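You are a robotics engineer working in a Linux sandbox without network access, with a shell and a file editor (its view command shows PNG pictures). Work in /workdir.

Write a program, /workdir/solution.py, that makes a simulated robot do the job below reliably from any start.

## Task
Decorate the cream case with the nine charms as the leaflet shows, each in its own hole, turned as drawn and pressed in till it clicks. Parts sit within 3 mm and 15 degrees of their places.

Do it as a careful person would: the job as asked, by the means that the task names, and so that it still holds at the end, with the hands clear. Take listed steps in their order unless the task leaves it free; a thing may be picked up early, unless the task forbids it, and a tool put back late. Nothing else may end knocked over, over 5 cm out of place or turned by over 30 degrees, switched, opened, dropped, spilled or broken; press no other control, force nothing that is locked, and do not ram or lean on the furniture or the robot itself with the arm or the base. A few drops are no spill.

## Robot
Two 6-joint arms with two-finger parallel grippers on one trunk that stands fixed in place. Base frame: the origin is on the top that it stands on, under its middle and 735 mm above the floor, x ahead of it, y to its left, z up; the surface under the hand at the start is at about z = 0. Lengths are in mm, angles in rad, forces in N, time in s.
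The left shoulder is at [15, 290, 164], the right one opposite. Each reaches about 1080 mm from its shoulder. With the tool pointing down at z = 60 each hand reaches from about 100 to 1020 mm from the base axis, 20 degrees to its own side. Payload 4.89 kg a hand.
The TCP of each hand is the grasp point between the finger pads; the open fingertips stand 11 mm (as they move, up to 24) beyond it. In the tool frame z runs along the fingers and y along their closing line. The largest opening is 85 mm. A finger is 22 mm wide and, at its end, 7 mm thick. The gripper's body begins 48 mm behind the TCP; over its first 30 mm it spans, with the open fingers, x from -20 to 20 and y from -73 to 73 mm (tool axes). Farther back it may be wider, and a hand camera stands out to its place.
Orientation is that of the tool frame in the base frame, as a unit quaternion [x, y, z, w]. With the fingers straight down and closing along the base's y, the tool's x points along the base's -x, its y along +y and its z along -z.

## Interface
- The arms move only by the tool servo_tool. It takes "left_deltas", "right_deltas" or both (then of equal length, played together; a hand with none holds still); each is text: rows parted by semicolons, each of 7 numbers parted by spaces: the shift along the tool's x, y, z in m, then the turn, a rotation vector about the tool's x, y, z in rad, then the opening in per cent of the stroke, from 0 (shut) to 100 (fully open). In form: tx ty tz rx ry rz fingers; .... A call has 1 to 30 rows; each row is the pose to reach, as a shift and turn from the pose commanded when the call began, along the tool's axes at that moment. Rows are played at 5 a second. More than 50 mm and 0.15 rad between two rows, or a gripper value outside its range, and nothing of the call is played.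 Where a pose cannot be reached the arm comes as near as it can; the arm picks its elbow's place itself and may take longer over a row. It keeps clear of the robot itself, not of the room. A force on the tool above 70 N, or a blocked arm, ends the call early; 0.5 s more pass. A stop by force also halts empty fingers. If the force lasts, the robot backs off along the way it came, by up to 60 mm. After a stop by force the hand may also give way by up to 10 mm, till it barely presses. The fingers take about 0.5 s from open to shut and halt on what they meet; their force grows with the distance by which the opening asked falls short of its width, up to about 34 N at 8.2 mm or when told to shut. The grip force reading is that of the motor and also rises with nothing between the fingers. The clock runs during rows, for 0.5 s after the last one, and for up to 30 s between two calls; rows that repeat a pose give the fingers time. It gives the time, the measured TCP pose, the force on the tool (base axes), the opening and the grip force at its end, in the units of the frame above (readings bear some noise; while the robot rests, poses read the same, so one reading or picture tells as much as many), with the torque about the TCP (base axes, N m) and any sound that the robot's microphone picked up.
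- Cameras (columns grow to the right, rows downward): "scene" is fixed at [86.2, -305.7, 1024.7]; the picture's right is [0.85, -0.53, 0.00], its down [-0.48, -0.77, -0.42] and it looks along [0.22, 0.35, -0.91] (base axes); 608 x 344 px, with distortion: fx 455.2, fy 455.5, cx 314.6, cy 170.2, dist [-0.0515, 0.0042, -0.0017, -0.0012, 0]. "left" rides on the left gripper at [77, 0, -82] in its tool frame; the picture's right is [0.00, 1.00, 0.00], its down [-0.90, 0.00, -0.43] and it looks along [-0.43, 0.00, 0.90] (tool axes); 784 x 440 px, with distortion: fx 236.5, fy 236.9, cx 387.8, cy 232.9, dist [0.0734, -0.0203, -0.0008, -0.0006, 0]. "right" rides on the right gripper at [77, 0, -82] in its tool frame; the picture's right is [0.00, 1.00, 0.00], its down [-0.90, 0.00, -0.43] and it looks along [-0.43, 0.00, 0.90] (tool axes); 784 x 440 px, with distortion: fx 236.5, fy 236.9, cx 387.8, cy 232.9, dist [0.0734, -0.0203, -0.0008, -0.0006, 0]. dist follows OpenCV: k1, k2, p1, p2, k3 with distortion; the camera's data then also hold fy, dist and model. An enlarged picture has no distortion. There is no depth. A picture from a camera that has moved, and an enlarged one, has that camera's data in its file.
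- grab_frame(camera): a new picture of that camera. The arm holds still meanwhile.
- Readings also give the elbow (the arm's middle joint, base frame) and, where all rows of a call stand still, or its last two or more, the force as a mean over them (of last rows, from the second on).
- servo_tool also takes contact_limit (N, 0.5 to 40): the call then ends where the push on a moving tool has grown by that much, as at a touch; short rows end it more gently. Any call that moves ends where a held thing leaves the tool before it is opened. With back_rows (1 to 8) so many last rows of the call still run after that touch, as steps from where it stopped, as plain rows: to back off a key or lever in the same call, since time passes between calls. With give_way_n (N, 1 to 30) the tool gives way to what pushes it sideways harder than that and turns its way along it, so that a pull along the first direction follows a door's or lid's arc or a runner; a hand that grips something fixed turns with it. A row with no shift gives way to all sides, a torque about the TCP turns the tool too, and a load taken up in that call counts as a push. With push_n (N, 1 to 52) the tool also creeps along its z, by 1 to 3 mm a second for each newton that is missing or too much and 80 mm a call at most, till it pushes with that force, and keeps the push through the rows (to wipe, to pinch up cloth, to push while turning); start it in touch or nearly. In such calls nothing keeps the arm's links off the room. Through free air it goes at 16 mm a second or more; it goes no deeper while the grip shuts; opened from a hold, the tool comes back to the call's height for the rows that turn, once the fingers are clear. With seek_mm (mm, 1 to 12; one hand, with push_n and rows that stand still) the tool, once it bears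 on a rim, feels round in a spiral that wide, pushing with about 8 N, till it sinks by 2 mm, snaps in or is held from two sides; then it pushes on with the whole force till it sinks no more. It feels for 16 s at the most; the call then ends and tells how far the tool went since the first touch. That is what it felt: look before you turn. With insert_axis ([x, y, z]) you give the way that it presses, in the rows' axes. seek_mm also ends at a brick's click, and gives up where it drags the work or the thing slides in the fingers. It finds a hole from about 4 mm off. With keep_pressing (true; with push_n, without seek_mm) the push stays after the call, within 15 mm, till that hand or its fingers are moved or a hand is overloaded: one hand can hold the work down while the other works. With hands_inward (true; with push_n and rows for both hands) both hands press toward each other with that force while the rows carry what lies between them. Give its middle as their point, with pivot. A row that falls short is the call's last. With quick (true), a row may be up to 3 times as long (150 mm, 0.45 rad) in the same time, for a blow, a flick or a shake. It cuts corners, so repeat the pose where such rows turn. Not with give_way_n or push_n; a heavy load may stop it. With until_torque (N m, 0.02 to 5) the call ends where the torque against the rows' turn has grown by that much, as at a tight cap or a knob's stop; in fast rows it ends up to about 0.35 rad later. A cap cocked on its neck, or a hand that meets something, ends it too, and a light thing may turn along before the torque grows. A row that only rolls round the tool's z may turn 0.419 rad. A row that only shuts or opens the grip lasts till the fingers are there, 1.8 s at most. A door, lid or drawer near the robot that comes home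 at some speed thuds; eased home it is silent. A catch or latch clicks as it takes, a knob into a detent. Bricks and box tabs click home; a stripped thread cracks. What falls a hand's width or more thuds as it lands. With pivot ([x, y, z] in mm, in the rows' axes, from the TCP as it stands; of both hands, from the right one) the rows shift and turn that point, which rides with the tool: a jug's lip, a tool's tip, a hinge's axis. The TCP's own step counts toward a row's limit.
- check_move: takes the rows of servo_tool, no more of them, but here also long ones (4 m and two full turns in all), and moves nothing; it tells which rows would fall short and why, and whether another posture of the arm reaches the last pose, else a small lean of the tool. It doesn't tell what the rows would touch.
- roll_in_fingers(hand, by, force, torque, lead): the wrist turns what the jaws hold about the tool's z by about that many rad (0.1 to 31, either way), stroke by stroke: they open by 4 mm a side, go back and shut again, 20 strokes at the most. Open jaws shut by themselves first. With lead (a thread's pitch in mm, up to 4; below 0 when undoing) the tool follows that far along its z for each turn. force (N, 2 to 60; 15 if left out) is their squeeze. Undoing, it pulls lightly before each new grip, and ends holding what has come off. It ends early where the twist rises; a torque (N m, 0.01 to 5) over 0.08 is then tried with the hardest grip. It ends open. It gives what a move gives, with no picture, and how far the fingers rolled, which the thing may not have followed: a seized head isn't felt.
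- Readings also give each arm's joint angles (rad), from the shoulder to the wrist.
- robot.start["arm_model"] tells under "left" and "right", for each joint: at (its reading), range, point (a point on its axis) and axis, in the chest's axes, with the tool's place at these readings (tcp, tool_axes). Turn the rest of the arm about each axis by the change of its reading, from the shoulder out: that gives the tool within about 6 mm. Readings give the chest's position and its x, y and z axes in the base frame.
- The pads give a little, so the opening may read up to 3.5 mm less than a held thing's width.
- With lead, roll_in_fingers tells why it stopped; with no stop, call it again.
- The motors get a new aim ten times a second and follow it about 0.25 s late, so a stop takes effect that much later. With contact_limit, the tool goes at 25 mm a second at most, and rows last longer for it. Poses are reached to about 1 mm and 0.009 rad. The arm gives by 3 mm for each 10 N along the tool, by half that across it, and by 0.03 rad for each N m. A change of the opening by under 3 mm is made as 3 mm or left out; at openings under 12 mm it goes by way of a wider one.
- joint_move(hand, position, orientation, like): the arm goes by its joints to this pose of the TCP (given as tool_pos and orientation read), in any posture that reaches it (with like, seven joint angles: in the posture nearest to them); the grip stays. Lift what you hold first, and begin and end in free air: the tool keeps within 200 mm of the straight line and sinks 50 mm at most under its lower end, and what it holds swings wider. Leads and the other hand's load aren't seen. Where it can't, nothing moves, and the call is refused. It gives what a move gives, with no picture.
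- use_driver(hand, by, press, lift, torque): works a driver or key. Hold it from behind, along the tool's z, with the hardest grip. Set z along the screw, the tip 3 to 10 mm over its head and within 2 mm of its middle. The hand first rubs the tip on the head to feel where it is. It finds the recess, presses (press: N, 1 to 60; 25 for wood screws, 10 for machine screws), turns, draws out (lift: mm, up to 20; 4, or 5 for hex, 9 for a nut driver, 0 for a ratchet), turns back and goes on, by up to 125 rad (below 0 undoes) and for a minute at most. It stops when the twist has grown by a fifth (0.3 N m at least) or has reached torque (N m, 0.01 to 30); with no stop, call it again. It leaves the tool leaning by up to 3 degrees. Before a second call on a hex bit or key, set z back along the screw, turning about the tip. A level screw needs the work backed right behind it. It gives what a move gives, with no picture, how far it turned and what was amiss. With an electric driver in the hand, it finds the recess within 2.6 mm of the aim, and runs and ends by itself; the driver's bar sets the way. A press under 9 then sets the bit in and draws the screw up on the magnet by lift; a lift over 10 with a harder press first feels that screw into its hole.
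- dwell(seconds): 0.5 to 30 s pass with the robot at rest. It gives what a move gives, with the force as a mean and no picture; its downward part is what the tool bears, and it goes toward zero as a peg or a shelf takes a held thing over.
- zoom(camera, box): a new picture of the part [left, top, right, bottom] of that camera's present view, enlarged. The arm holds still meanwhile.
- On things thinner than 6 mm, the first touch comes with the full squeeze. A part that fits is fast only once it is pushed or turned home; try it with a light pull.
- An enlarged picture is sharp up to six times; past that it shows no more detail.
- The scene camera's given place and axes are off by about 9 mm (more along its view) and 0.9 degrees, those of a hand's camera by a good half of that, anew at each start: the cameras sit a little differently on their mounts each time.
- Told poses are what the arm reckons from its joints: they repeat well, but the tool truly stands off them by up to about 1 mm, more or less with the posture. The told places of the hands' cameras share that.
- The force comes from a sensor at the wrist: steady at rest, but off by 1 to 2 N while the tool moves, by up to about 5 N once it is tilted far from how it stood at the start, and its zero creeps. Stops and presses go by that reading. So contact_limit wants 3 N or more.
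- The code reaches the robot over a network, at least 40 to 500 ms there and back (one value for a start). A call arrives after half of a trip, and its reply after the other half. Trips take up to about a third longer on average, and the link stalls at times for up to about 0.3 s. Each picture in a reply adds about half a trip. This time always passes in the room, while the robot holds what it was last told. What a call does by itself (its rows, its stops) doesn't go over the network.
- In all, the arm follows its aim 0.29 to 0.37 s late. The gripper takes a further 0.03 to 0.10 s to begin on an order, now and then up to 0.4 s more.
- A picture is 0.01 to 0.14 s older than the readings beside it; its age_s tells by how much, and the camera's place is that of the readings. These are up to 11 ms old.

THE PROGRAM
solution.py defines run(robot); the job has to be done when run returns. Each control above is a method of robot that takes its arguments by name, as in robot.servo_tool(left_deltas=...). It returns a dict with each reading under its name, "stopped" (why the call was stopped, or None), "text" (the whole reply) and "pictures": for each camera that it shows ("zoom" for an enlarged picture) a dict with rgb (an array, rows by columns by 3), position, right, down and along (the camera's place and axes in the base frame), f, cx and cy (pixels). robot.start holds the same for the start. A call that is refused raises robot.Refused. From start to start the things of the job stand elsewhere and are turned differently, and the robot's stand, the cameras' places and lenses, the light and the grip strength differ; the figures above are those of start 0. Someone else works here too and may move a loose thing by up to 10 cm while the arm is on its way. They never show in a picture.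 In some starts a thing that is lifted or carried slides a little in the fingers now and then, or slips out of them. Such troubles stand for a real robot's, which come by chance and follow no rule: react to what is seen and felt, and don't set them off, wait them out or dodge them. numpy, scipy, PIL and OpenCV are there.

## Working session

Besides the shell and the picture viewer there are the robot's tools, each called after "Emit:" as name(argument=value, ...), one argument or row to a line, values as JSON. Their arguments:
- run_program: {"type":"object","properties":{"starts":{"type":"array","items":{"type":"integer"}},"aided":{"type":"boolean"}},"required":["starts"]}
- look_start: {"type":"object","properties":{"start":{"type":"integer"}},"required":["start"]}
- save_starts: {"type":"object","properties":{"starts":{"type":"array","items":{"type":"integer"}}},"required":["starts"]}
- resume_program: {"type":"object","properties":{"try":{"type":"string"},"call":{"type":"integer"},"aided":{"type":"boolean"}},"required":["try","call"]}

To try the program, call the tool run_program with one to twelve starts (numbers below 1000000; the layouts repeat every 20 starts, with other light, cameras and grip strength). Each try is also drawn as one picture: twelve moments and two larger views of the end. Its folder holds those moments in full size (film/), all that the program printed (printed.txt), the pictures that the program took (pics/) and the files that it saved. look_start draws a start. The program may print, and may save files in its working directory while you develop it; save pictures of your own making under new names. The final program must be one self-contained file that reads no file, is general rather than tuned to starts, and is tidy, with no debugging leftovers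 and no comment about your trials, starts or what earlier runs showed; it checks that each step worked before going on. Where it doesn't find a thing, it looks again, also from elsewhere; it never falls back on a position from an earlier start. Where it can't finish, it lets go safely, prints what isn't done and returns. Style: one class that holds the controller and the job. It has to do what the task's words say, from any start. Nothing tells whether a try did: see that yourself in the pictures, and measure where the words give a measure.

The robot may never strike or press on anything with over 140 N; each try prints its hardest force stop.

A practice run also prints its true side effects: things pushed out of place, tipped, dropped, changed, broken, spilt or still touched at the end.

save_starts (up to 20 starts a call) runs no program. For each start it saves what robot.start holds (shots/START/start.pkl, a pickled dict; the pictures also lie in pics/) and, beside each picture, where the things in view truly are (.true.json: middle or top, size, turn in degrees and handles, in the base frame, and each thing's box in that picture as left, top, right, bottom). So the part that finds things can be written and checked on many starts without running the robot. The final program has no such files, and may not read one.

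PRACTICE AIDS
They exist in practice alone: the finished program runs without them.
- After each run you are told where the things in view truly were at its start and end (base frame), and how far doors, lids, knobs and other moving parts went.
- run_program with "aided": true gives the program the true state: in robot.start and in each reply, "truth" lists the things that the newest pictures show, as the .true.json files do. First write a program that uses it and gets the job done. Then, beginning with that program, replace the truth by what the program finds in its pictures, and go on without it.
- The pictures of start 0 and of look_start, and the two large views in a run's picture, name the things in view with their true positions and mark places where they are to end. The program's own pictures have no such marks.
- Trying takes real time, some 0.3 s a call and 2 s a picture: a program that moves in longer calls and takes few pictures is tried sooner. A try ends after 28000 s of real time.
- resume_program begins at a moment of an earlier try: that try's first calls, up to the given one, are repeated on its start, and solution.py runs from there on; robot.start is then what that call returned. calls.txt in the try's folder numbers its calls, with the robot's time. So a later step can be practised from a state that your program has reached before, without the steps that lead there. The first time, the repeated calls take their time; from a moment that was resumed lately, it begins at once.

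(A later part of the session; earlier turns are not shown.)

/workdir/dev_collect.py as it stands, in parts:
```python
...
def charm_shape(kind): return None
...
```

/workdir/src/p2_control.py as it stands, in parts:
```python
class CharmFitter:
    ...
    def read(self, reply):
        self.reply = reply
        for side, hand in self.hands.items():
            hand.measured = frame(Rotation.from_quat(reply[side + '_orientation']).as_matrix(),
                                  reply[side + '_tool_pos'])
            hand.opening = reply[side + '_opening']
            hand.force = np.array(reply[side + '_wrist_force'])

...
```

```bash
cd /workdir && cat src/p0_head.py
```

```text
"""Decorate the cream case with nine charms as the leaflet shows.

The hand cameras are calibrated on the holes of the case. Each charm's full pose is fitted to
close pictures, a grasp is planned against a model of the bench, and a charm that does not lie
face up is turned over on a wooden stand before it is pressed into its hole.

Lengths are in mm. Poses are 4 x 4 matrices. A charm's frame has its origin where the peg meets
the head, z towards the face and y towards the top of its drawing.
"""
from types import SimpleNamespace

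import cv2
import numpy as np
from scipy import sparse
from scipy.optimize import least_squares, linear_sum_assignment
from scipy.spatial import ConvexHull, cKDTree
from scipy.spatial.transform import Rotation

# The kit, in the board's frame: origin under the middle of the case, x towards its window.
CASE_TOP, STAND_TOP = 32.0, 18.0
BLOCKS = np.array([  # middle x, middle y, half length, half width, top
    [0, 0, 135, 260, 6], [5, 157.5, 100, 52.5, STAND_TOP], [5, -157.5, 100, 52.5, STAND_TOP],
    [0, 0, 95, 65, 14], [0, 0, 74.5, 43, CASE_TOP]], float)
CASE_HOLES = np.array([[x, y, CASE_TOP] for x, y in [
    (33, 22), (33, -22), (14, 0), (-5, 22), (-5, -22), (-24, 0), (-43, 22), (-43, -22), (-60, 0)]])
STAND_HOLES = np.array([[x, y * side, STAND_TOP] for side in (1, -1) for x, y in [
    (5, 125), (-35, 190), (45, 190), (-75, 125), (85, 125)]])
CASE_HOLE_RADIUS, STAND_HOLE_RADIUS = 2.95, 3.2
HEAD, PEG, PEG_RADIUS, PEG_TIP_RADIUS, PEG_CHAMFER = 8.0, 4.0, 2.9, 1.75, 1.2
MIDDLE = np.array([0, 0, HEAD / 2])
HUES = {'heart': 0, 'sun': 24, 'star': 48, 'clover': 125, 'hexagon': 176, 'raindrop': 224,
        'diamond': 271, 'flower': 336, 'arrow': None}

# The leaflet: half width, height, depth, lean, and its lower drawings (left, up, width, height).
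LEAFLET_HALF, LEAFLET_TOP, LEAFLET_DEPTH, LEAFLET_LEAN = 210.0, 265.0, 200.0, np.radians(30)
LEAFLET_DRAWINGS = [(135, 64, 59, 92), (0, 76.5, 74, 115), (-134.5, 70, 59, 103)]

# The hand, in the tool frame.
PAD_HALF, PAD_THICK, PAD_LENGTH, TIP = 11.0, 7.2, 37.0, 23.8
STROKE = 85.0
MOUNT = np.array([[0, -0.9029, -0.4298, 77], [1, 0, 0, 0], [0, -0.4298, 0.9029, -82], [0, 0, 0, 1]])
SIDES = {'left': 1, 'right': -1}
TRAVEL_HEIGHT, TRAVEL_OPENING = 52.0, 26.0
UP = np.array([0.0, 0.0, 1.0])


class Trouble(Exception):
    """A step did not work."""


def unit(v):
    return v / np.maximum(np.linalg.norm(v, axis=-1, keepdims=True), 1e-9)


def frame(R=np.eye(3), p=(0, 0, 0)):
    R, p = np.asarray(R, float), np.asarray(p, float)
    T = np.zeros(np.broadcast_shapes(R.shape[:-2], p.shape[:-1]) + (4, 4))
    T[..., :3, :3], T[..., :3, 3], T[..., 3, 3] = R, p, 1
    return T


def turn(vector):
    """Rotation matrices from rotation vectors of any batch shape."""
    vector = np.array(vector, float)
    return Rotation.from_rotvec(vector.reshape(-1, 3)).as_matrix().reshape(vector.shape + (3,))


def spin(angle):
    return turn(np.multiply.outer(angle, UP))


def rotation_vector(R):
    return Rotation.from_matrix(R.reshape(-1, 3, 3)).as_rotvec().reshape(R.shape[:-1])


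def angle_between(A, B):
    trace = np.einsum('...ij,...ij->...', A[..., :3, :3], B[..., :3, :3])
    return np.arccos(np.clip((trace - 1) / 2, -1, 1))


def inverse(T):
    R = np.swapaxes(T[..., :3, :3], -1, -2)
    return frame(R, -np.einsum('...ij,...j->...i', R, T[..., :3, 3]))


def carry(T, points):
    """Points (3,) or (n, 3) as seen from outside the frame or frames T."""
    points = np.asarray(points, float)
    if points.ndim == 1:
        return T[..., :3, :3] @ points + T[..., :3, 3]
    return points @ np.swapaxes(T[..., :3, :3], -1, -2) + T[..., None, :3, 3]


def shifted(T, offset):
    return frame(T[..., :3, :3], T[..., :3, 3] + offset)


def pointing_down(yaw=0.0, pitch=0.0):
    """Tool axes with the fingers down; a positive pitch turns the camera's view downward."""
    return spin(yaw) @ np.diag([-1.0, 1.0, -1.0]) @ turn(np.multiply.outer(pitch, [0, 1.0, 0]))


def grid(*axes):
    return np.stack(np.meshgrid(*axes, indexing='ij'), -1).reshape(-1, len(axes)).astype(float)


def box_distance(points, middle, half):
    d = np.abs(points - middle) - half
    return np.linalg.norm(np.maximum(d, 0), axis=-1) + np.minimum(d.max(-1), 0)


def box_hides(eye, points, middle, half):
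    """Whether a box lies on the line from the eye to each point."""
    way = points - eye
    way = np.where(np.abs(way) < 1e-9, 1e-9, way)
    a, b = (middle - half - eye) / way, (middle + half - eye) / way
    enter, leave = np.minimum(a, b).max(-1), np.maximum(a, b).min(-1)
    return (enter < leave) & (enter < 1) & (leave > 0)


def pad_points(opening, step):
    """Points on the edges of both finger pads near their tips."""
    across = np.linspace(-PAD_HALF, PAD_HALF, int(np.ceil(2 * PAD_HALF / step)) + 1)
    back = TIP - np.arange(step, 24, step)
    one = np.vstack([grid(across, [0, PAD_THICK], [TIP]),
                     grid([-PAD_HALF, PAD_HALF], [PAD_THICK / 2], [TIP]),
                     grid([-PAD_HALF, PAD_HALF], [0, PAD_THICK], back)]) + [0, opening / 2, 0]
    return np.vstack([one, one * [1, -1, 1]])


def body_points(opening):
    """Points on the gripper behind its pads, with the camera."""
    y = opening / 2
    one = np.vstack([
        grid([-7.5, 0, 7.5], [y + 13.5], [17.5, 8]), grid([-14, 14], [y, y + 15], [-12]),
        grid([-14, 14], [y + 29], [-18]), grid([-20, 20], [y, 55], [-42]),
        grid([-20, 20], [0, 72], [-66]), grid([-28, 28], [30], [-98, -150]),
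        grid([-57], [19], [-80, -120]), grid([-40, 40], [0], [-98, -150]),
        grid([0], [44], [-90, -150]), [[66, 18, -82], [88, 18, -74], [104, 18, -104]]])
    return np.vstack([one, one * [1, -1, 1]])


def project(view, points):
    x, y, z = np.moveaxis((points - view.pose[:3, 3]) @ view.pose[:3, :3], -1, 0)
    z = np.maximum(z, 1e-3)
    x, y = np.clip(x / z, -2.05, 2.05), np.clip(y / z, -1.3, 1.3)
    if view.dist is not None:
        k1, k2, p1, p2, k3 = view.dist
        r2 = x * x + y * y
        k = 1 + r2 * (k1 + r2 * (k2 + r2 * k3))
        x, y = (x * k + 2 * p1 * x * y + p2 * (r2 + 2 * x * x),
                y * k + 2 * p2 * x * y + p1 * (r2 + 2 * y * y))
    return np.stack([view.fx * x + view.cx, view.fy * y + view.cy], -1)


def sample(image, pixels):
    """Bilinear samples at an array (rows, columns, 2) of pixel places."""
    return cv2.remap(image, pixels.astype(np.float32), None, cv2.INTER_LINEAR,
                     borderMode=cv2.BORDER_REPLICATE)


def in_picture(view, pixels, margin=1):
    size = np.array(view.rgb.shape[1::-1])
    return ((pixels >= margin) & (pixels <= size - 1 - margin)).all(-1)


def rectify(view, plane, half_x, half_y, step):
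    """The picture laid onto a plane: image, points and where the picture covers them."""
    xs, ys = np.arange(-half_x, half_x + step / 2, step), np.arange(-half_y, half_y + step / 2, step)
    points = carry(plane, grid(xs, ys, [0])).reshape(len(xs), len(ys), 3)
    pixels = project(view, points)
    return sample(view.rgb, pixels), points, in_picture(view, pixels)


def opponent(rgb):
    """Logarithmic brightness and two colour differences."""
    r, g, b = np.moveaxis(np.log(rgb + 12), -1, 0)
    return np.stack([(r + g + b) / 3, r - g, (r + g) / 2 - b], -1).astype(np.float32)


def slopes(image, blur):
    image = cv2.GaussianBlur(image, (0, 0), blur)
    return cv2.Sobel(image, cv2.CV_32F, 1, 0) / 8, cv2.Sobel(image, cv2.CV_32F, 0, 1) / 8
```

```bash
cd /workdir && cat src/p2_control.py
```

```text
class CharmFitter:
    """The controller of both arms and the job that it does."""

    def __init__(self, robot):
        self.robot = robot
        self.hands = {side: self.new_hand(side) for side in SIDES}
        self.read(robot.start)
        for hand in self.hands.values():
            hand.commanded, hand.asked = hand.measured, min(hand.opening, STROKE)
        self.leaflet = None
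        self.charms = {kind: SimpleNamespace(kind=kind, shape=charm_shape(kind), spots=[], pose=None,
                                             hole=None, turn=0.0, step=0, done=False, clicked=False)
                       for kind in HUES}

    # ---------------------------------------------------------------- arms

    def new_hand(self, side):
        model = self.robot.start['arm_model'][side]
        chest = np.array(self.robot.start['chest position'])
        moving = [i for i, (low, high) in enumerate(model['range']) if high > low]
        picture = self.robot.start['pictures'][side]
        return SimpleNamespace(
            side=side, sign=SIDES[side], home=np.array(model['at'])[moving],
            limits=np.array(model['range'])[moving], points=np.array(model['point'])[moving] + chest,
            axes=unit(np.array(model['axis'])[moving]),
            tool=frame(Rotation.from_matrix(np.array(model['tool_axes']).T).as_matrix(),
                       model['tcp'] + chest),
            lens=picture, mount=MOUNT, white=np.ones(3), board=None, parked=False)

    def read(self, reply):
        self.reply = reply
        for side, hand in self.hands.items():
            hand.measured = frame(Rotation.from_quat(reply[side + '_orientation']).as_matrix(),
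                                  reply[side + '_tool_pos'])
            hand.opening = reply[side + '_opening']
            hand.force = np.array(reply[side + '_wrist_force'])

    def other(self, hand):
        return self.hands['left' if hand.side == 'right' else 'right']

    def forward(self, hand, q):
        """Joint points, joint axes and tool poses for rows of joint angles."""
        T = frame(p=np.zeros((len(q), 3)))
        points, axes = [], []
        for point, axis, angle in zip(hand.points, hand.axes, (q - hand.home).T):
            points.append(carry(T, point))
            axes.append(T[:, :3, :3] @ axis)
            R = turn(angle[:, None] * axis)
            T = T @ frame(R, point - R @ point)
        return np.stack(points, 1), np.stack(axes, 1), T @ hand.tool

    def joints(self, hand, poses):
        """Joint angles for tool poses, in the arm's present posture, and which of them hold."""
        def bearing(p):
            d = p - hand.points[0]
            offset = (hand.points[-1] - hand.points[0]) @ hand.axes[1]
            reach = np.maximum(np.hypot(d[..., 0], d[..., 1]), abs(offset))
            return np.arctan2(d[..., 1], d[..., 0]) - np.arcsin(offset / reach)

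        to_wrist = carry(inverse(hand.tool), hand.points[-2]) * UP
        q = np.tile(hand.home, (len(poses), 1))
        swing = bearing(carry(poses, to_wrist)) - bearing(carry(hand.tool, to_wrist))
        q[:, 0] += swing * hand.axes[0, 2]
        for _ in range(18):
            points, axes, tools = self.forward(hand, q)
            twist = rotation_vector(poses[:, :3, :3] @ np.swapaxes(tools[:, :3, :3], 1, 2))
            error = np.hstack([poses[:, :3, 3] - tools[:, :3, 3], 300 * twist])
            if np.abs(error).max() < 0.02:
                break
            J = np.concatenate([np.cross(axes, tools[:, None, :3, 3] - points), 300 * axes], 2)
            step = np.linalg.solve(J @ np.swapaxes(J, 1, 2) + 20 * np.eye(6), J @ error[..., None])[..., 0]
            q += step / np.maximum(1, np.abs(step[:, :5]).max(1, keepdims=True) / 0.5)
        q[:, 5] = (q[:, 5] + np.pi) % (2 * np.pi) - np.pi
        slack = np.minimum(q - hand.limits[:, 0], hand.limits[:, 1] - q).min(1)
        ahead = np.cross(axes[:, 1], UP)
        ahead *= np.sign(np.cross(hand.axes[1], UP) @ (hand.points[-2] - hand.points[0]))
        good = ((np.abs(error).max(1) < 0.5) & (slack > 0.05) & (np.sin(q[:, 4]) > 0.3) & (q[:, 2] > 0.3)
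                & (np.sum((points[:, 4] - points[:, 0]) * ahead, 1) > 60))
        return q, good

    # ---------------------------------------------------------------- room

    def bench_distance(self, hand, points):
        """Distance from the table and from all that is fixed on the board."""
        distance = points[..., 2]
        if hand.board is not None:
            x, y, z = np.moveaxis((points - hand.board[:3, 3]) @ hand.board[:3, :3], -1, 0)
            distance = z
            for mx, my, hx, hy, top in BLOCKS:
                dx, dy, dz = np.abs(x - mx) - hx, np.abs(y - my) - hy, z - top
                outside = np.sqrt(np.maximum(dx, 0) ** 2 + np.maximum(dy, 0) ** 2 + np.maximum(dz, 0) ** 2)
                distance = np.minimum(distance, outside + np.minimum(np.maximum(np.maximum(dx, dy), dz), 0))
        return distance

    def room_distance(self, hand, points):
        """Distance from the leaflet and from the bounds of the working space."""
        distance = np.full(points.shape[:-1], np.inf)
        if hand.board is not None:
            local = points - hand.board[:3, 3]
            distance = np.minimum(440 - local[..., 0], 570 + np.minimum(local[..., 1], points[..., 1]))
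        if self.leaflet is not None:
            x, y, z = np.moveaxis((points - self.leaflet[:3, 3]) @ self.leaflet[:3, :3], -1, 0)
            face = z * np.sin(LEAFLET_LEAN) - x * np.cos(LEAFLET_LEAN)
            distance = np.minimum(distance, np.max(
                [face, np.abs(y) - LEAFLET_HALF, z - LEAFLET_TOP, x - LEAFLET_DEPTH], 0))
        return distance

    def arm_free(self, hand, poses, opening):
        """Which tool poses the arm reaches with its links and the gripper clear of the room."""
        q, good = self.joints(hand, poses)
        points = self.forward(hand, q)[0]
        wrist = points[:, 5] - 100 * poses[:, :3, 2]
        links = np.stack([points[:, 2], (points[:, 2] + points[:, 3]) / 2, (points[:, 2] + 3 * points[:, 3]) / 4,
                          points[:, 3], (points[:, 3] + points[:, 4]) / 2, points[:, 4], wrist], 1)
        gripper = carry(poses, np.vstack([body_points(opening), pad_points(opening, 22)]))
        good &= np.minimum(self.room_distance(hand, links), self.bench_distance(hand, links)).min(1) > 72
        return good & (self.room_distance(hand, gripper).min(1) > 7)

    def route(self, hand, start, goal, opening, via=(), height=TRAVEL_HEIGHT):
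        """Rows that rise from one pose, cross above the bench and sink to another, or None."""
        outline = np.vstack([body_points(opening), pad_points(opening, 22), [[0, 0, TIP + 9]]])

        def raised(poses):
            lowest = carry(poses, outline)[..., 2].min(-1)
            return shifted(poses, np.maximum(0, height - lowest)[..., None] * UP)

        stops = np.array([raised(start), *via, raised(goal)])
        q = self.joints(hand, stops)[0]
        crossing = [stops[:1]]
        for a, b, qa, qb in zip(stops, stops[1:], q, q[1:]):
            share = np.linspace(0, 1, 25)[1:, None]
            axes = self.forward(hand, qa + share * (qb - qa))[2][:, :3, :3]
            axes[-1] = b[:3, :3]
            crossing.append(raised(frame(axes, a[:3, 3] + share * (b[:3, 3] - a[:3, 3]))))
        crossing = np.concatenate(crossing)
        pace = np.maximum(np.linalg.norm(np.diff(crossing[:, :3, 3], axis=0), axis=1) / 44,
                          angle_between(crossing[1:], crossing[:-1]) / 0.135)
        progress = np.r_[0, np.cumsum(pace + 1e-6)]
        places = np.interp(np.linspace(0, progress[-1], int(progress[-1]) + 2), progress, np.arange(len(crossing)))
        index = np.minimum(places.astype(int), len(crossing) - 2)
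        crossing = self.blend(crossing[index], crossing[index + 1], places - index)
        rows = self.line(start, [*crossing, goal])
        free = self.arm_free(hand, rows, opening)
        smooth = np.abs(np.diff(self.joints(hand, rows)[0], axis=0)).max(initial=0) < 1
        return rows if smooth and free[min(2, len(rows) - 1):].all() else None

    @staticmethod
    def blend(a, b, share):
        share = np.asarray(share)[..., None]
        twist = rotation_vector(np.swapaxes(a[..., :3, :3], -1, -2) @ b[..., :3, :3])
        return frame(a[..., :3, :3] @ turn(twist * share), a[..., :3, 3] + share * (b[..., :3, 3] - a[..., :3, 3]))

    def line(self, start, stops, step=46.0):
        """Rows along straight lines through the stops."""
        rows = []
        for stop in stops:
            count = max(np.linalg.norm(stop[:3, 3] - start[:3, 3]) / step, angle_between(start, stop) / 0.142)
            if count > 0.002:
                count = int(np.ceil(count))
                rows.extend(self.blend(start, stop, np.arange(1, count + 1) / count))
                start = stop
        return np.array(rows or [start])

    def routes(self, hand, start, goal, opening):
        """Routes between two poses that are clear of the room, the shortest first."""
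        middle = np.array([330.0, 0, 0]) if hand.board is None else hand.board[:3, 3] * [1, 1, 0]
        halfway = self.joints(hand, np.array([start, goal]))[0].mean(0, keepdims=True)
        axes = self.forward(hand, halfway)[2][0, :3, :3]
        upright = pointing_down(np.arctan2(-axes[0, 1], axes[1, 1]))
        hub = middle + [0, 60 * hand.sign, 130]
        near = [shifted(T, 90 * unit((hub - T[:3, 3]) * [1, 0.4, 0]) + [0, 0, 60]) for T in (start, goal)]
        for via, height in (((), TRAVEL_HEIGHT), (near[1:], TRAVEL_HEIGHT), (near[:1], TRAVEL_HEIGHT),
                            (near, TRAVEL_HEIGHT), ([frame(upright, hub)], TRAVEL_HEIGHT),
                            ([near[0], frame(upright, hub), near[1]], 100), ((), 180), ((), 290)):
            rows = self.route(hand, start, goal, opening, via, height)
            if rows is not None:
                yield rows

    # ---------------------------------------------------------------- moves

    @staticmethod
    def row_text(hand, rows, opening):
        deltas = inverse(hand.commanded) @ rows
        numbers = np.c_[deltas[:, :3, 3] / 1000, rotation_vector(deltas[:, :3, :3]),
                        np.full(len(rows), np.clip(100 * opening / STROKE, 0, 100))]
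        return {hand.side + '_deltas': '; '.join(' '.join(f'{v:.6f}' for v in row) for row in numbers)}

    def in_reach(self, hand, rows, opening):
        """Whether the robot expects to play these rows without meeting itself."""
        rows = rows[np.unique(np.linspace(0, len(rows) - 1, 30).round().astype(int))]
        try:
            reply = self.robot.check_move(**self.row_text(hand, rows, opening))
        except self.robot.Refused:
            return False
        return 'every row is in reach' in reply['text']

    def play(self, hand, rows, opening=None, pressing=False, **options):
        """Play rows; tells whether the hand got to the last one."""
        hand.asked = hand.asked if opening is None else opening
        hand.parked = False
        self.heard = ''
        for first in range(0, len(rows), 20):
            part = np.array(rows[first:first + 20])
            reply = self.robot.servo_tool(**self.row_text(hand, part, hand.asked), **options)
            self.read(reply)
            self.heard += ' '.join(line for line in reply['text'].splitlines() if line.startswith('heard'))
            hand.commanded = part[-1]
            astray = (np.linalg.norm(hand.measured[:3, 3] - part[-1, :3, 3]) > 2.5
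                      or angle_between(hand.measured, part[-1]) > 0.025)
            if reply['stopped'] or (astray and not pressing):
                hand.commanded = hand.measured
                return False
        return True

    def aimed(self, hand, pose):
        """The command that brings the measured pose to this one, given how the hand stands now."""
        return frame(hand.commanded[:3, :3] @ hand.measured[:3, :3].T @ pose[:3, :3],
                     pose[:3, 3] + hand.commanded[:3, 3] - hand.measured[:3, 3])

    def slide(self, hand, pose, step=46.0, **options):
        """Move straight to a pose, correcting for the servo's present offset."""
        return self.play(hand, self.line(hand.commanded, [self.aimed(hand, pose)], step), **options)

    def grip(self, hand, opening):
        self.play(hand, [hand.commanded] * 2, opening)

    def travel(self, hand, goal, opening=None):
        """Go to a pose over a clear route; tells whether the hand is there."""
        width = max(hand.opening, opening or 0)
        for rows in self.routes(hand, hand.commanded, goal, width):
            if self.in_reach(hand, rows, width):
                return self.play(hand, [*rows, goal], opening)
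        return False

    def park(self, hand):
        if not hand.parked:
            for x, y, z in ((300, 440, 260), (260, 400, 330), (380, 380, 330)):
                if self.travel(hand, frame(pointing_down(), [x, y * hand.sign, z])):
                    hand.parked = True
                    return
            raise Trouble(f'the {hand.side} hand finds no way out of the working space')

    def take_over(self, hand):
        """Clear the working space for this hand and calibrate its camera the first time."""
        self.park(self.other(hand))
        if hand.mount is MOUNT:
            self.calibrate(hand)

    # ---------------------------------------------------------------- cameras

    def as_view(self, hand, picture):
        return SimpleNamespace(
            rgb=picture['rgb'].astype(np.float32) / hand.white.astype(np.float32), tool=hand.measured,
            pose=hand.measured @ hand.mount, fx=picture['f'], fy=picture.get('fy', picture['f']),
            cx=picture['cx'], cy=picture['cy'], dist=picture.get('dist'), opening=hand.opening)

    def picture(self, hand):
        return self.as_view(hand, self.robot.grab_frame(camera=hand.side)['pictures'][hand.side])

    def zoom(self, hand, point, radius):
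        """An enlarged picture that shows a ball of this radius about a point."""
        whole = self.as_view(hand, hand.lens)
        size = np.array(whole.rgb.shape[1::-1], float)
        depth = carry(inverse(whole.pose), point)[2]
        half = size * np.clip(whole.fx * radius / depth / size[1], 1 / 12, 1 / 2.2)
        middle = np.clip(project(whole, point), half, size - half)
        box = [int(v) for v in (*(middle - half), *(middle + half))]
        return self.as_view(hand, self.robot.zoom(camera=hand.side, box=box)['pictures']['zoom'])

    @staticmethod
    def behind_gripper(view, points, margin=0.0):
        """Whether the camera's own gripper hides each point."""
        to_tool = inverse(view.tool)
        eye, points = carry(to_tool, view.pose[:3, 3]), (points - view.tool[:3, 3]) @ view.tool[:3, :3]
        y, tip = view.opening / 2, TIP - 13 * (view.opening / STROKE) ** 2.5
        hidden = box_hides(eye, points, np.array([0, 0, -75]), np.array([20, 75, 30]) + margin)
        for side in (1, -1):
            for middle, half in (([0, y + 3.7, tip - PAD_LENGTH / 2], [PAD_HALF, 3.7, PAD_LENGTH / 2]),
                                 ([0, y + 10, tip - 22], [7.5, 3.5, 16]), ([0, y + 15, tip - 55], [16, 22, 22])):
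                hidden |= box_hides(eye, points, np.array(middle) * [1, side, 1], np.array(half) + margin)
        return hidden

    @staticmethod
    def behind_bench(hand, eye, points, margin=0.0):
        eye = carry(inverse(hand.board), eye)
        points = (points - hand.board[:3, 3]) @ hand.board[:3, :3]
        hidden = np.zeros(points.shape[:-1], bool)
        for x, y, hx, hy, top in BLOCKS:
            hidden |= box_hides(eye, points, np.array([x, y, 0]), np.array([hx, hy, top]) + margin)
        return hidden
```

```bash
cd /workdir && cat src/p3_scene.py && cat dev_collect.py && cat mk.sh && ls runs
```

```text
    # ---------------------------------------------------------------- board and leaflet

    def match_pattern(self, view, points, expected, around, spans, steps):
        """The flat pose at which points best show the expected brightness and warmth, and its score."""
        colours = opponent(cv2.GaussianBlur(view.rgb, (0, 0), 1.0))
        features = np.dstack([colours[..., 0], colours[..., 2]])
        expected = unit((expected - expected.mean(0)).T).T
        best, spans, steps = np.array(around, float), np.array(spans, float), np.array(steps, float)
        for _ in range(3):
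            trials = best + grid(*[np.arange(-span, span + step / 2, step) for span, step in zip(spans, steps)])
            scores = []
            for part in np.array_split(trials, len(trials) // 3000 + 1):
                poses = frame(spin(part[:, 2]), part * [1, 1, 0])
                seen = sample(features, project(view, carry(poses, points)))
                seen -= seen.mean(1, keepdims=True)
                scores.append(((seen * expected).sum(1) / (np.linalg.norm(seen, axis=1) + 0.2)).mean(1))
            scores = np.concatenate(scores)
            best, spans, steps = trials[scores.argmax()], 1.5 * steps, steps / 4
        return frame(spin(best[2]), best * [1, 1, 0]), scores.max()

    def find_board(self, hand):
        points, expected = [], []
        for xs, ys, z, look in (
                ([-68, -30, 0, 25, 68], [-36, -11, 11, 36], CASE_TOP, (1.0, 0.5)),
                ([-70, -35, 0, 35, 70], [-58, 58], 14, (-1.0, 0)), ([-89, 89], [-50, -25, 0, 25, 50], 14, (-1.0, 0)),
                ([-88, -55, -15, 25, 65, 98], [-203, -157, -112, 112, 157, 203], STAND_TOP, (0.4, 1.0)),
                ([-88, -45, 0, 45, 88], [-222, -92, -76, 76, 92, 222], 6, (0, 0)),
                ([-108, 118], [-200, -160, -120, -40, 0, 40, 120, 160, 200], 6, (0, 0))):
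            points.extend(grid(xs, ys, [z]))
            expected.extend([look] * (len(xs) * len(ys)))
        for x, y in ((340, 0), (300, 120), (300, -120)):
            if self.travel(hand, frame(pointing_down(0, 0.25), [x, y, 330]), STROKE):
                view = self.picture(hand)
                board, score = self.match_pattern(view, np.array(points), np.array(expected), (x - 40, y, 0),
                                                  (150, 180, 0.5), (10, 10, 0.1))
                if score > 0.75:
                    for each in self.hands.values():
                        each.board = board
                    return
        raise Trouble('the board with the case is not to be seen')

    @staticmethod
    def leaflet_face():
        """The leaflet's face in its standing frame: x up the page, y to the left."""
        return frame(turn([0, LEAFLET_LEAN - np.pi / 2, 0]))

    def find_leaflet(self, hand):
        points, expected = [], []
        for left, up, width, height in LEAFLET_DRAWINGS:
            inside = np.vstack([grid(np.linspace(-0.38, 0.38, 4) * height, [4 - width / 2, width / 2 - 4], [0]),
                                grid([height / 2 - 4, 5 - height / 2], [-0.3 * width, 0.3 * width], [0])])
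            outside = np.vstack([grid(np.linspace(-0.38, 0.38, 4) * height, [-5 - width / 2, width / 2 + 5], [0]),
                                 grid([height / 2 + 5, -8 - height / 2], [-0.3 * width, 0.3 * width], [0])])
            points.extend(np.vstack([inside, outside]) + [up, left, 0])
            expected.extend([(-1.0, 1.0)] * len(inside) + [(0.0, 0.0)] * len(outside))
        points = carry(self.leaflet_face(), points)
        x, y = hand.board[:2, 3]
        for aside in (0, 130, -130):
            if self.travel(hand, frame(pointing_down(0, -0.3), [x + 60, y + aside, 300]), STROKE):
                leaflet, score = self.match_pattern(self.picture(hand), points, np.array(expected),
                                                    (x + 220, y + aside, 0), (110, 220, 0.42), (6, 6, 0.07))
                if score > 0.7:
                    self.leaflet = leaflet
                    return
        raise Trouble('the leaflet is not to be seen')

    def find_holes(self, view, plane, holes, radius, reach):
        """Where holes of a plane show in a view: pixels and rim scores. They are sought as one
        pattern within reach of their expected places, then each near its own."""
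        step, near = 0.2, 1.6
        maps, patches = [], []
        for hole in holes:
            image, points, covered = rectify(view, plane @ frame(p=hole), reach + near + radius + 1,
                                             reach + near + radius + 1, step)
            gx, gy = slopes(opponent(image) * np.float32([1, 2, 3]), 1.2)
            rim = np.zeros(covered.shape, np.float32)
            for a in np.arange(32) * np.pi / 16:
                across = np.linalg.norm(gx * np.cos(a) + gy * np.sin(a), axis=-1)
                along = np.linalg.norm(gy * np.cos(a) - gx * np.sin(a), axis=-1)
                edge = np.maximum(across - along, 0) * covered
                shift = np.float32([[1, 0, -radius / step * np.cos(a)], [0, 1, -radius / step * np.sin(a)]])
                rim += cv2.warpAffine(np.float32(edge / (edge + 0.04)), shift, rim.shape[::-1]) / 32
            maps.append(rim * ~self.behind_gripper(view, points, 4))
            patches.append(points)
        total = np.sum([cv2.dilate(rim, np.ones((7, 7))) for rim in maps], 0)
        offsets = np.moveaxis(np.indices(total.shape), 0, -1)
        total[np.abs(offsets - np.array(total.shape) / 2).max(-1) > reach / step + 1] = 0
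        window = np.abs(offsets - np.unravel_index(total.argmax(), total.shape)).max(-1) <= near / step
        pixels, scores = [], []
        for rim, points in zip(maps, patches):
            scores.append(rim[window].max())
            weight = np.maximum(rim - 0.85 * scores[-1], 0) * window + 1e-9 * window
            pixels.append(project(view, np.tensordot(weight, points, 2) / weight.sum()))
        return np.array(pixels), np.array(scores)

    def calibrate(self, hand):
        """Fit the camera's mount and the board's pose to pictures of the holes in the case."""
        views = []
        top = carry(hand.board, [-12, 0, CASE_TOP])
        for yaw, pitch, ahead, height in ((0, 0.35, 40, 125), (0, -0.1, 10, 60), (0.9, 0.1, 30, 75),
                                          (-0.8, 0.45, 70, 70), (-1.6, 0, 20, 55), (-2.3, 0.15, 30, 100)):
            yaw *= -hand.sign
            goal = frame(pointing_down(yaw, pitch), top + spin(yaw) @ [ahead, 0, height])
            if self.travel(hand, goal, STROKE):
                views.append(self.zoom(hand, top, 78))
        if len(views) < 4:
            raise Trouble(f'the {hand.side} hand cannot look round the case')
        free = np.array([c.hole for c in self.charms.values() if c.done], int)
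        free = np.setdiff1d(np.arange(len(CASE_HOLES)), free)
        holes, guess = CASE_HOLES[free], hand.board

        def unpack(x):
            return MOUNT @ frame(turn(x[3:6]), x[:3]), guess @ frame(spin(x[9]), x[6:9])

        def residuals(x):
            mount, board = unpack(x)
            errors = [x[:3] / 8, x[3:6] / 0.015, x[6:8] / 30, x[8:9] / 1.5, x[9:] / 0.1]
            for view, (pixels, scores) in zip(views, found):
                view.pose = view.tool @ mount
                errors.append(((project(view, carry(board, holes)) - pixels) * (scores > 0.25)[:, None]).ravel())
            return np.concatenate(errors)

        x = np.zeros(10)
        for reach in (17, 2):
            found = [self.find_holes(view, unpack(x)[1], holes, CASE_HOLE_RADIUS, reach) for view in views]
            x = least_squares(residuals, x, x_scale='jac').x
            x = least_squares(residuals, x, loss='cauchy', x_scale='jac').x
            errors = np.abs(residuals(x)[10:])
        seen = np.mean([scores > 0.25 for _, scores in found])
        if seen < 0.6 or np.quantile(errors, 0.8) > 2.5:
            raise Trouble(f'the {hand.side} camera cannot be calibrated on the case')
        hand.mount, hand.board = unpack(x)
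        self.note('calibrated', hand.side, x.round(3), seen, np.quantile(errors, 0.8))

    def view_points(self, hand, target, count, taken=()):
        """Go to poses from which the camera sees a point from different sides; yields at each."""
        options = [(yaw, offset) for yaw in np.radians(np.arange(-180, 180, 30))
                   for offset in ((-62, 0), (12, 62), (12, -62), (-45, 55), (-45, -55), (5, 0))]
        floor = max(target[2], 14) + 128
        eyes = np.array([[*(target + spin(yaw) @ [*offset, 0])[:2], floor] for yaw, offset in options])
        axes = np.array([pointing_down(yaw) for yaw, _ in options])
        poses = frame(axes, eyes - axes @ hand.mount[:3, 3])
        usable = self.arm_free(hand, poses, TRAVEL_OPENING + 6)
        roll = self.joints(hand, poses)[0][:, 5]
        directions = unit(eyes - target)
        low = target + grid([-7, 7], [-7, 7], [-3])
        blocked = np.array([self.behind_bench(hand, eye, low).mean() for eye in eyes])
        taken, failures = list(taken), 0
        while count and usable.any() and failures < 14:
            apart = np.arccos(np.clip(directions @ np.array(taken).T, -1, 1)).min(1) if taken else 0
            effort = np.abs(roll - self.joints(hand, hand.commanded[None])[0][0, 5])
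            merit = np.minimum(apart, 0.75) - 0.1 * effort - 0.4 * blocked - 0.15 * (directions[:, 2] > 0.97)
            best = np.where(usable, merit, -np.inf).argmax()
            usable[best] = False
            if self.travel(hand, poses[best], TRAVEL_OPENING):
                taken.append(directions[best])
                count -= 1
                yield directions[best]
            else:
                failures += 1
                usable &= np.linalg.norm(poses[:, :3, 3] - poses[best, :3, 3], axis=1) > 25

    def rise(self):
        """Lift both hands above the height of the leaflet and draw them back."""
        for hand in self.hands.values():
            p = hand.commanded[:3, 3]
            high = frame(hand.commanded[:3, :3], [p[0], p[1], max(p[2], 330)])
            back = frame(high[:3, :3], [min(p[0], 340), p[1], high[2, 3]])
            if not self.play(hand, self.line(hand.commanded, [high, back])):
                raise Trouble(f'the {hand.side} hand cannot draw back')

import pickle, time
def charm_shape(kind): return None
class Dev(CharmFitter):
    def note(self, *a): print(*a)
    def picture(self, hand):
        v = super().picture(hand); self.keep(hand, v); return v
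    def zoom(self, hand, p, r):
        v = super().zoom(hand, p, r); self.keep(hand, v); return v
    def keep(self, hand, v):
        d = dict(vars(v)); d['rgb'] = (v.rgb*hand.white).round().astype(np.uint8); d['side'] = hand.side; d['tag'] = self.tag; self.S.append(d)
def run(robot):
    import sys; sys.stdout = open('log.txt', 'w', buffering=1)
    c = Dev(robot); c.S = []; L, R = c.hands['left'], c.hands['right']
    T = {t['name']: t for t in robot.start['truth']}
    try:
        c.rise(); c.park(R)
        c.tag = 'board'; c.find_board(L); print('board', L.board[:3, 3], np.degrees(np.arctan2(L.board[1, 0], L.board[0, 0])))
        c.tag = 'leaflet'; c.find_leaflet(L); print('leaflet', carry(c.leaflet, [100, 0, 0]), np.degrees(np.arctan2(c.leaflet[1, 0], c.leaflet[0, 0]))-90, T['charm case leaflet']['centre'], T['charm case leaflet']['yaw'])
        c.tag = 'page'
        goal = c.leaflet @ frame(pointing_down(0, -0.85), [-70, 0, 250])
        if c.travel(L, goal):
            c.zoom(L, carry(c.leaflet @ c.leaflet_face(), [140, 0, 0]), 150); c.zoom(L, carry(c.leaflet @ c.leaflet_face(), [70, -134, 0]), 65)
        for h in (L, R):
            c.tag = 'cal'; c.take_over(h); print(h.board[:3, 3])
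            c.tag = 'survey'
            for dx, dy in ((60, 170), (-10, 240)):
                if c.travel(h, frame(pointing_down(0, 0.3), carry(h.board, [dx, dy*h.sign, 230])), STROKE):
                    c.picture(h)
                    for t in robot.grab_frame(camera=h.side)['truth']: T.setdefault(t['name'], t)
            for name, t in list(T.items()):
                if not name.endswith(' charm'): continue
                P = np.array(t['centre'])
                if (P[1]-h.board[1, 3])*h.sign < 0 and h is L or name in [s['tag'] for s in c.S]: continue
                c.tag = name; n = 0
                for d in c.view_points(h, P, 3): c.zoom(h, P, 21); n += 1
                if n < 3: print('few views', name, n, h.side, P)
    finally:
        pickle.dump((c.S, T, {s: (h.mount, h.board) for s, h in c.hands.items()}, c.leaflet), open('shots.pkl', 'wb'))
#!/bin/bash
# usage: mk.sh tail.py  -> builds solution.py from src + tail
cd /workdir; cat src/p*.py $1 > solution.py
002_start0
003_start1
003_start3
004_start1
005_start1
006_start0
007_start1
007_start10
007_start2
007_start3
007_start4
007_start5
007_start6
007_start7
007_start8
007_start9
008_start11
008_start12
008_start13
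008_start14
008_start15
008_start16
008_start17
008_start18
008_start19
```

```bash
cd /workdir && cat > dv.py <<'EOF'
# offline helpers
import pickle, glob, json, sys, time, numpy as np, cv2
from types import SimpleNamespace
G = {}
def load_src():
    src = ''.join(open(f).read() for f in sorted(glob.glob('/workdir/src/p*.py')))
    if 'def charm_shape' not in src: src += '\ndef charm_shape(kind): return None\n'
    open('/tmp/allsrc.py', 'w').write(src)
    exec(compile(src, '/tmp/allsrc.py', 'exec'), G)
    return G
def load_run(folder):
    S, T, H, leaflet = pickle.load(open(folder + '/shots.pkl', 'rb'))
    views = []
    for d in S:
        v = SimpleNamespace(**d); v.rgb = d['rgb'].astype(np.float32); views.append(v)
    return views, T, H, leaflet
def fake_fitter(start):
    st = pickle.load(open(f'/workdir/shots/{start % 20}/start.pkl', 'rb'))
    robot = SimpleNamespace(start=st)
    c = G['CharmFitter'](robot)
    c.note = lambda *a: print(*a)
    return c
def save(name, img):
    cv2.imwrite('/workdir/v/' + name, cv2.cvtColor(np.clip(img, 0, 255).astype(np.uint8), cv2.COLOR_RGB2BGR))
EOF
cat > t9.py <<'EOF'
from dv import *
globals().update(load_src())
ims=[]
for f in ['007_start2','007_start5','008_start13','008_start16']:
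    views,T,H,lf=load_run('runs/'+f)
    v=[v for v in views if v.tag=='leaflet'][0]
    print(f,T['charm case leaflet']['centre'],T['charm case leaflet']['yaw'],H['left'][1][:3,3])
    ims.append(v.rgb)
save('a.png',np.vstack([np.hstack(ims[:2]),np.hstack(ims[2:])]))
EOF
python t9.py; cat runs/007_start4/log.txt; cat runs/007_start4/printed.txt | tail -20
```

```text
007_start2 [558.0, 59.0, 133.0] -86.0 [285.625   8.75   -0.   ]
007_start5 [642.0, 45.0, 133.0] -84.0 [344.375  10.625  -0.   ]
008_start13 [507.0, 67.0, 133.0] -89.0 [238.75   1.25  -0.  ]
008_start16 [533.0, -4.0, 133.0] -98.0 [235.    -46.875   0.   ]
board [291.25   60.625  -0.   ] -1.0742958658703037
leaflet [582.50922157  50.56064258   0.        ] -87.24264061093291 [581.0, 47.0, 133.0] -88.0
calibrated left [-9.620e-01  4.200e-01  3.123e+00  1.000e-02 -4.000e-03 -8.000e-03
 -8.440e-01 -5.519e+00 -4.970e-01  2.700e-02] 1.0 0.6042892927414186
[290.30275824  55.12278908  -0.49665173]
Traceback (most recent call last):
  File "solution.py", line 671, in run
    c.tag = 'cal'; c.take_over(h); print(h.board[:3, 3])
                   ~~~~~~~~~~~^^^
  File "solution.py", line 432, in take_over
    self.calibrate(hand)
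    ~~~~~~~~~~~~~~^^^^^^
  File "solution.py", line 583, in calibrate
    raise Trouble(f'the {hand.side} hand cannot look round the case')
<run_path>.Trouble: the right hand cannot look round the case
```

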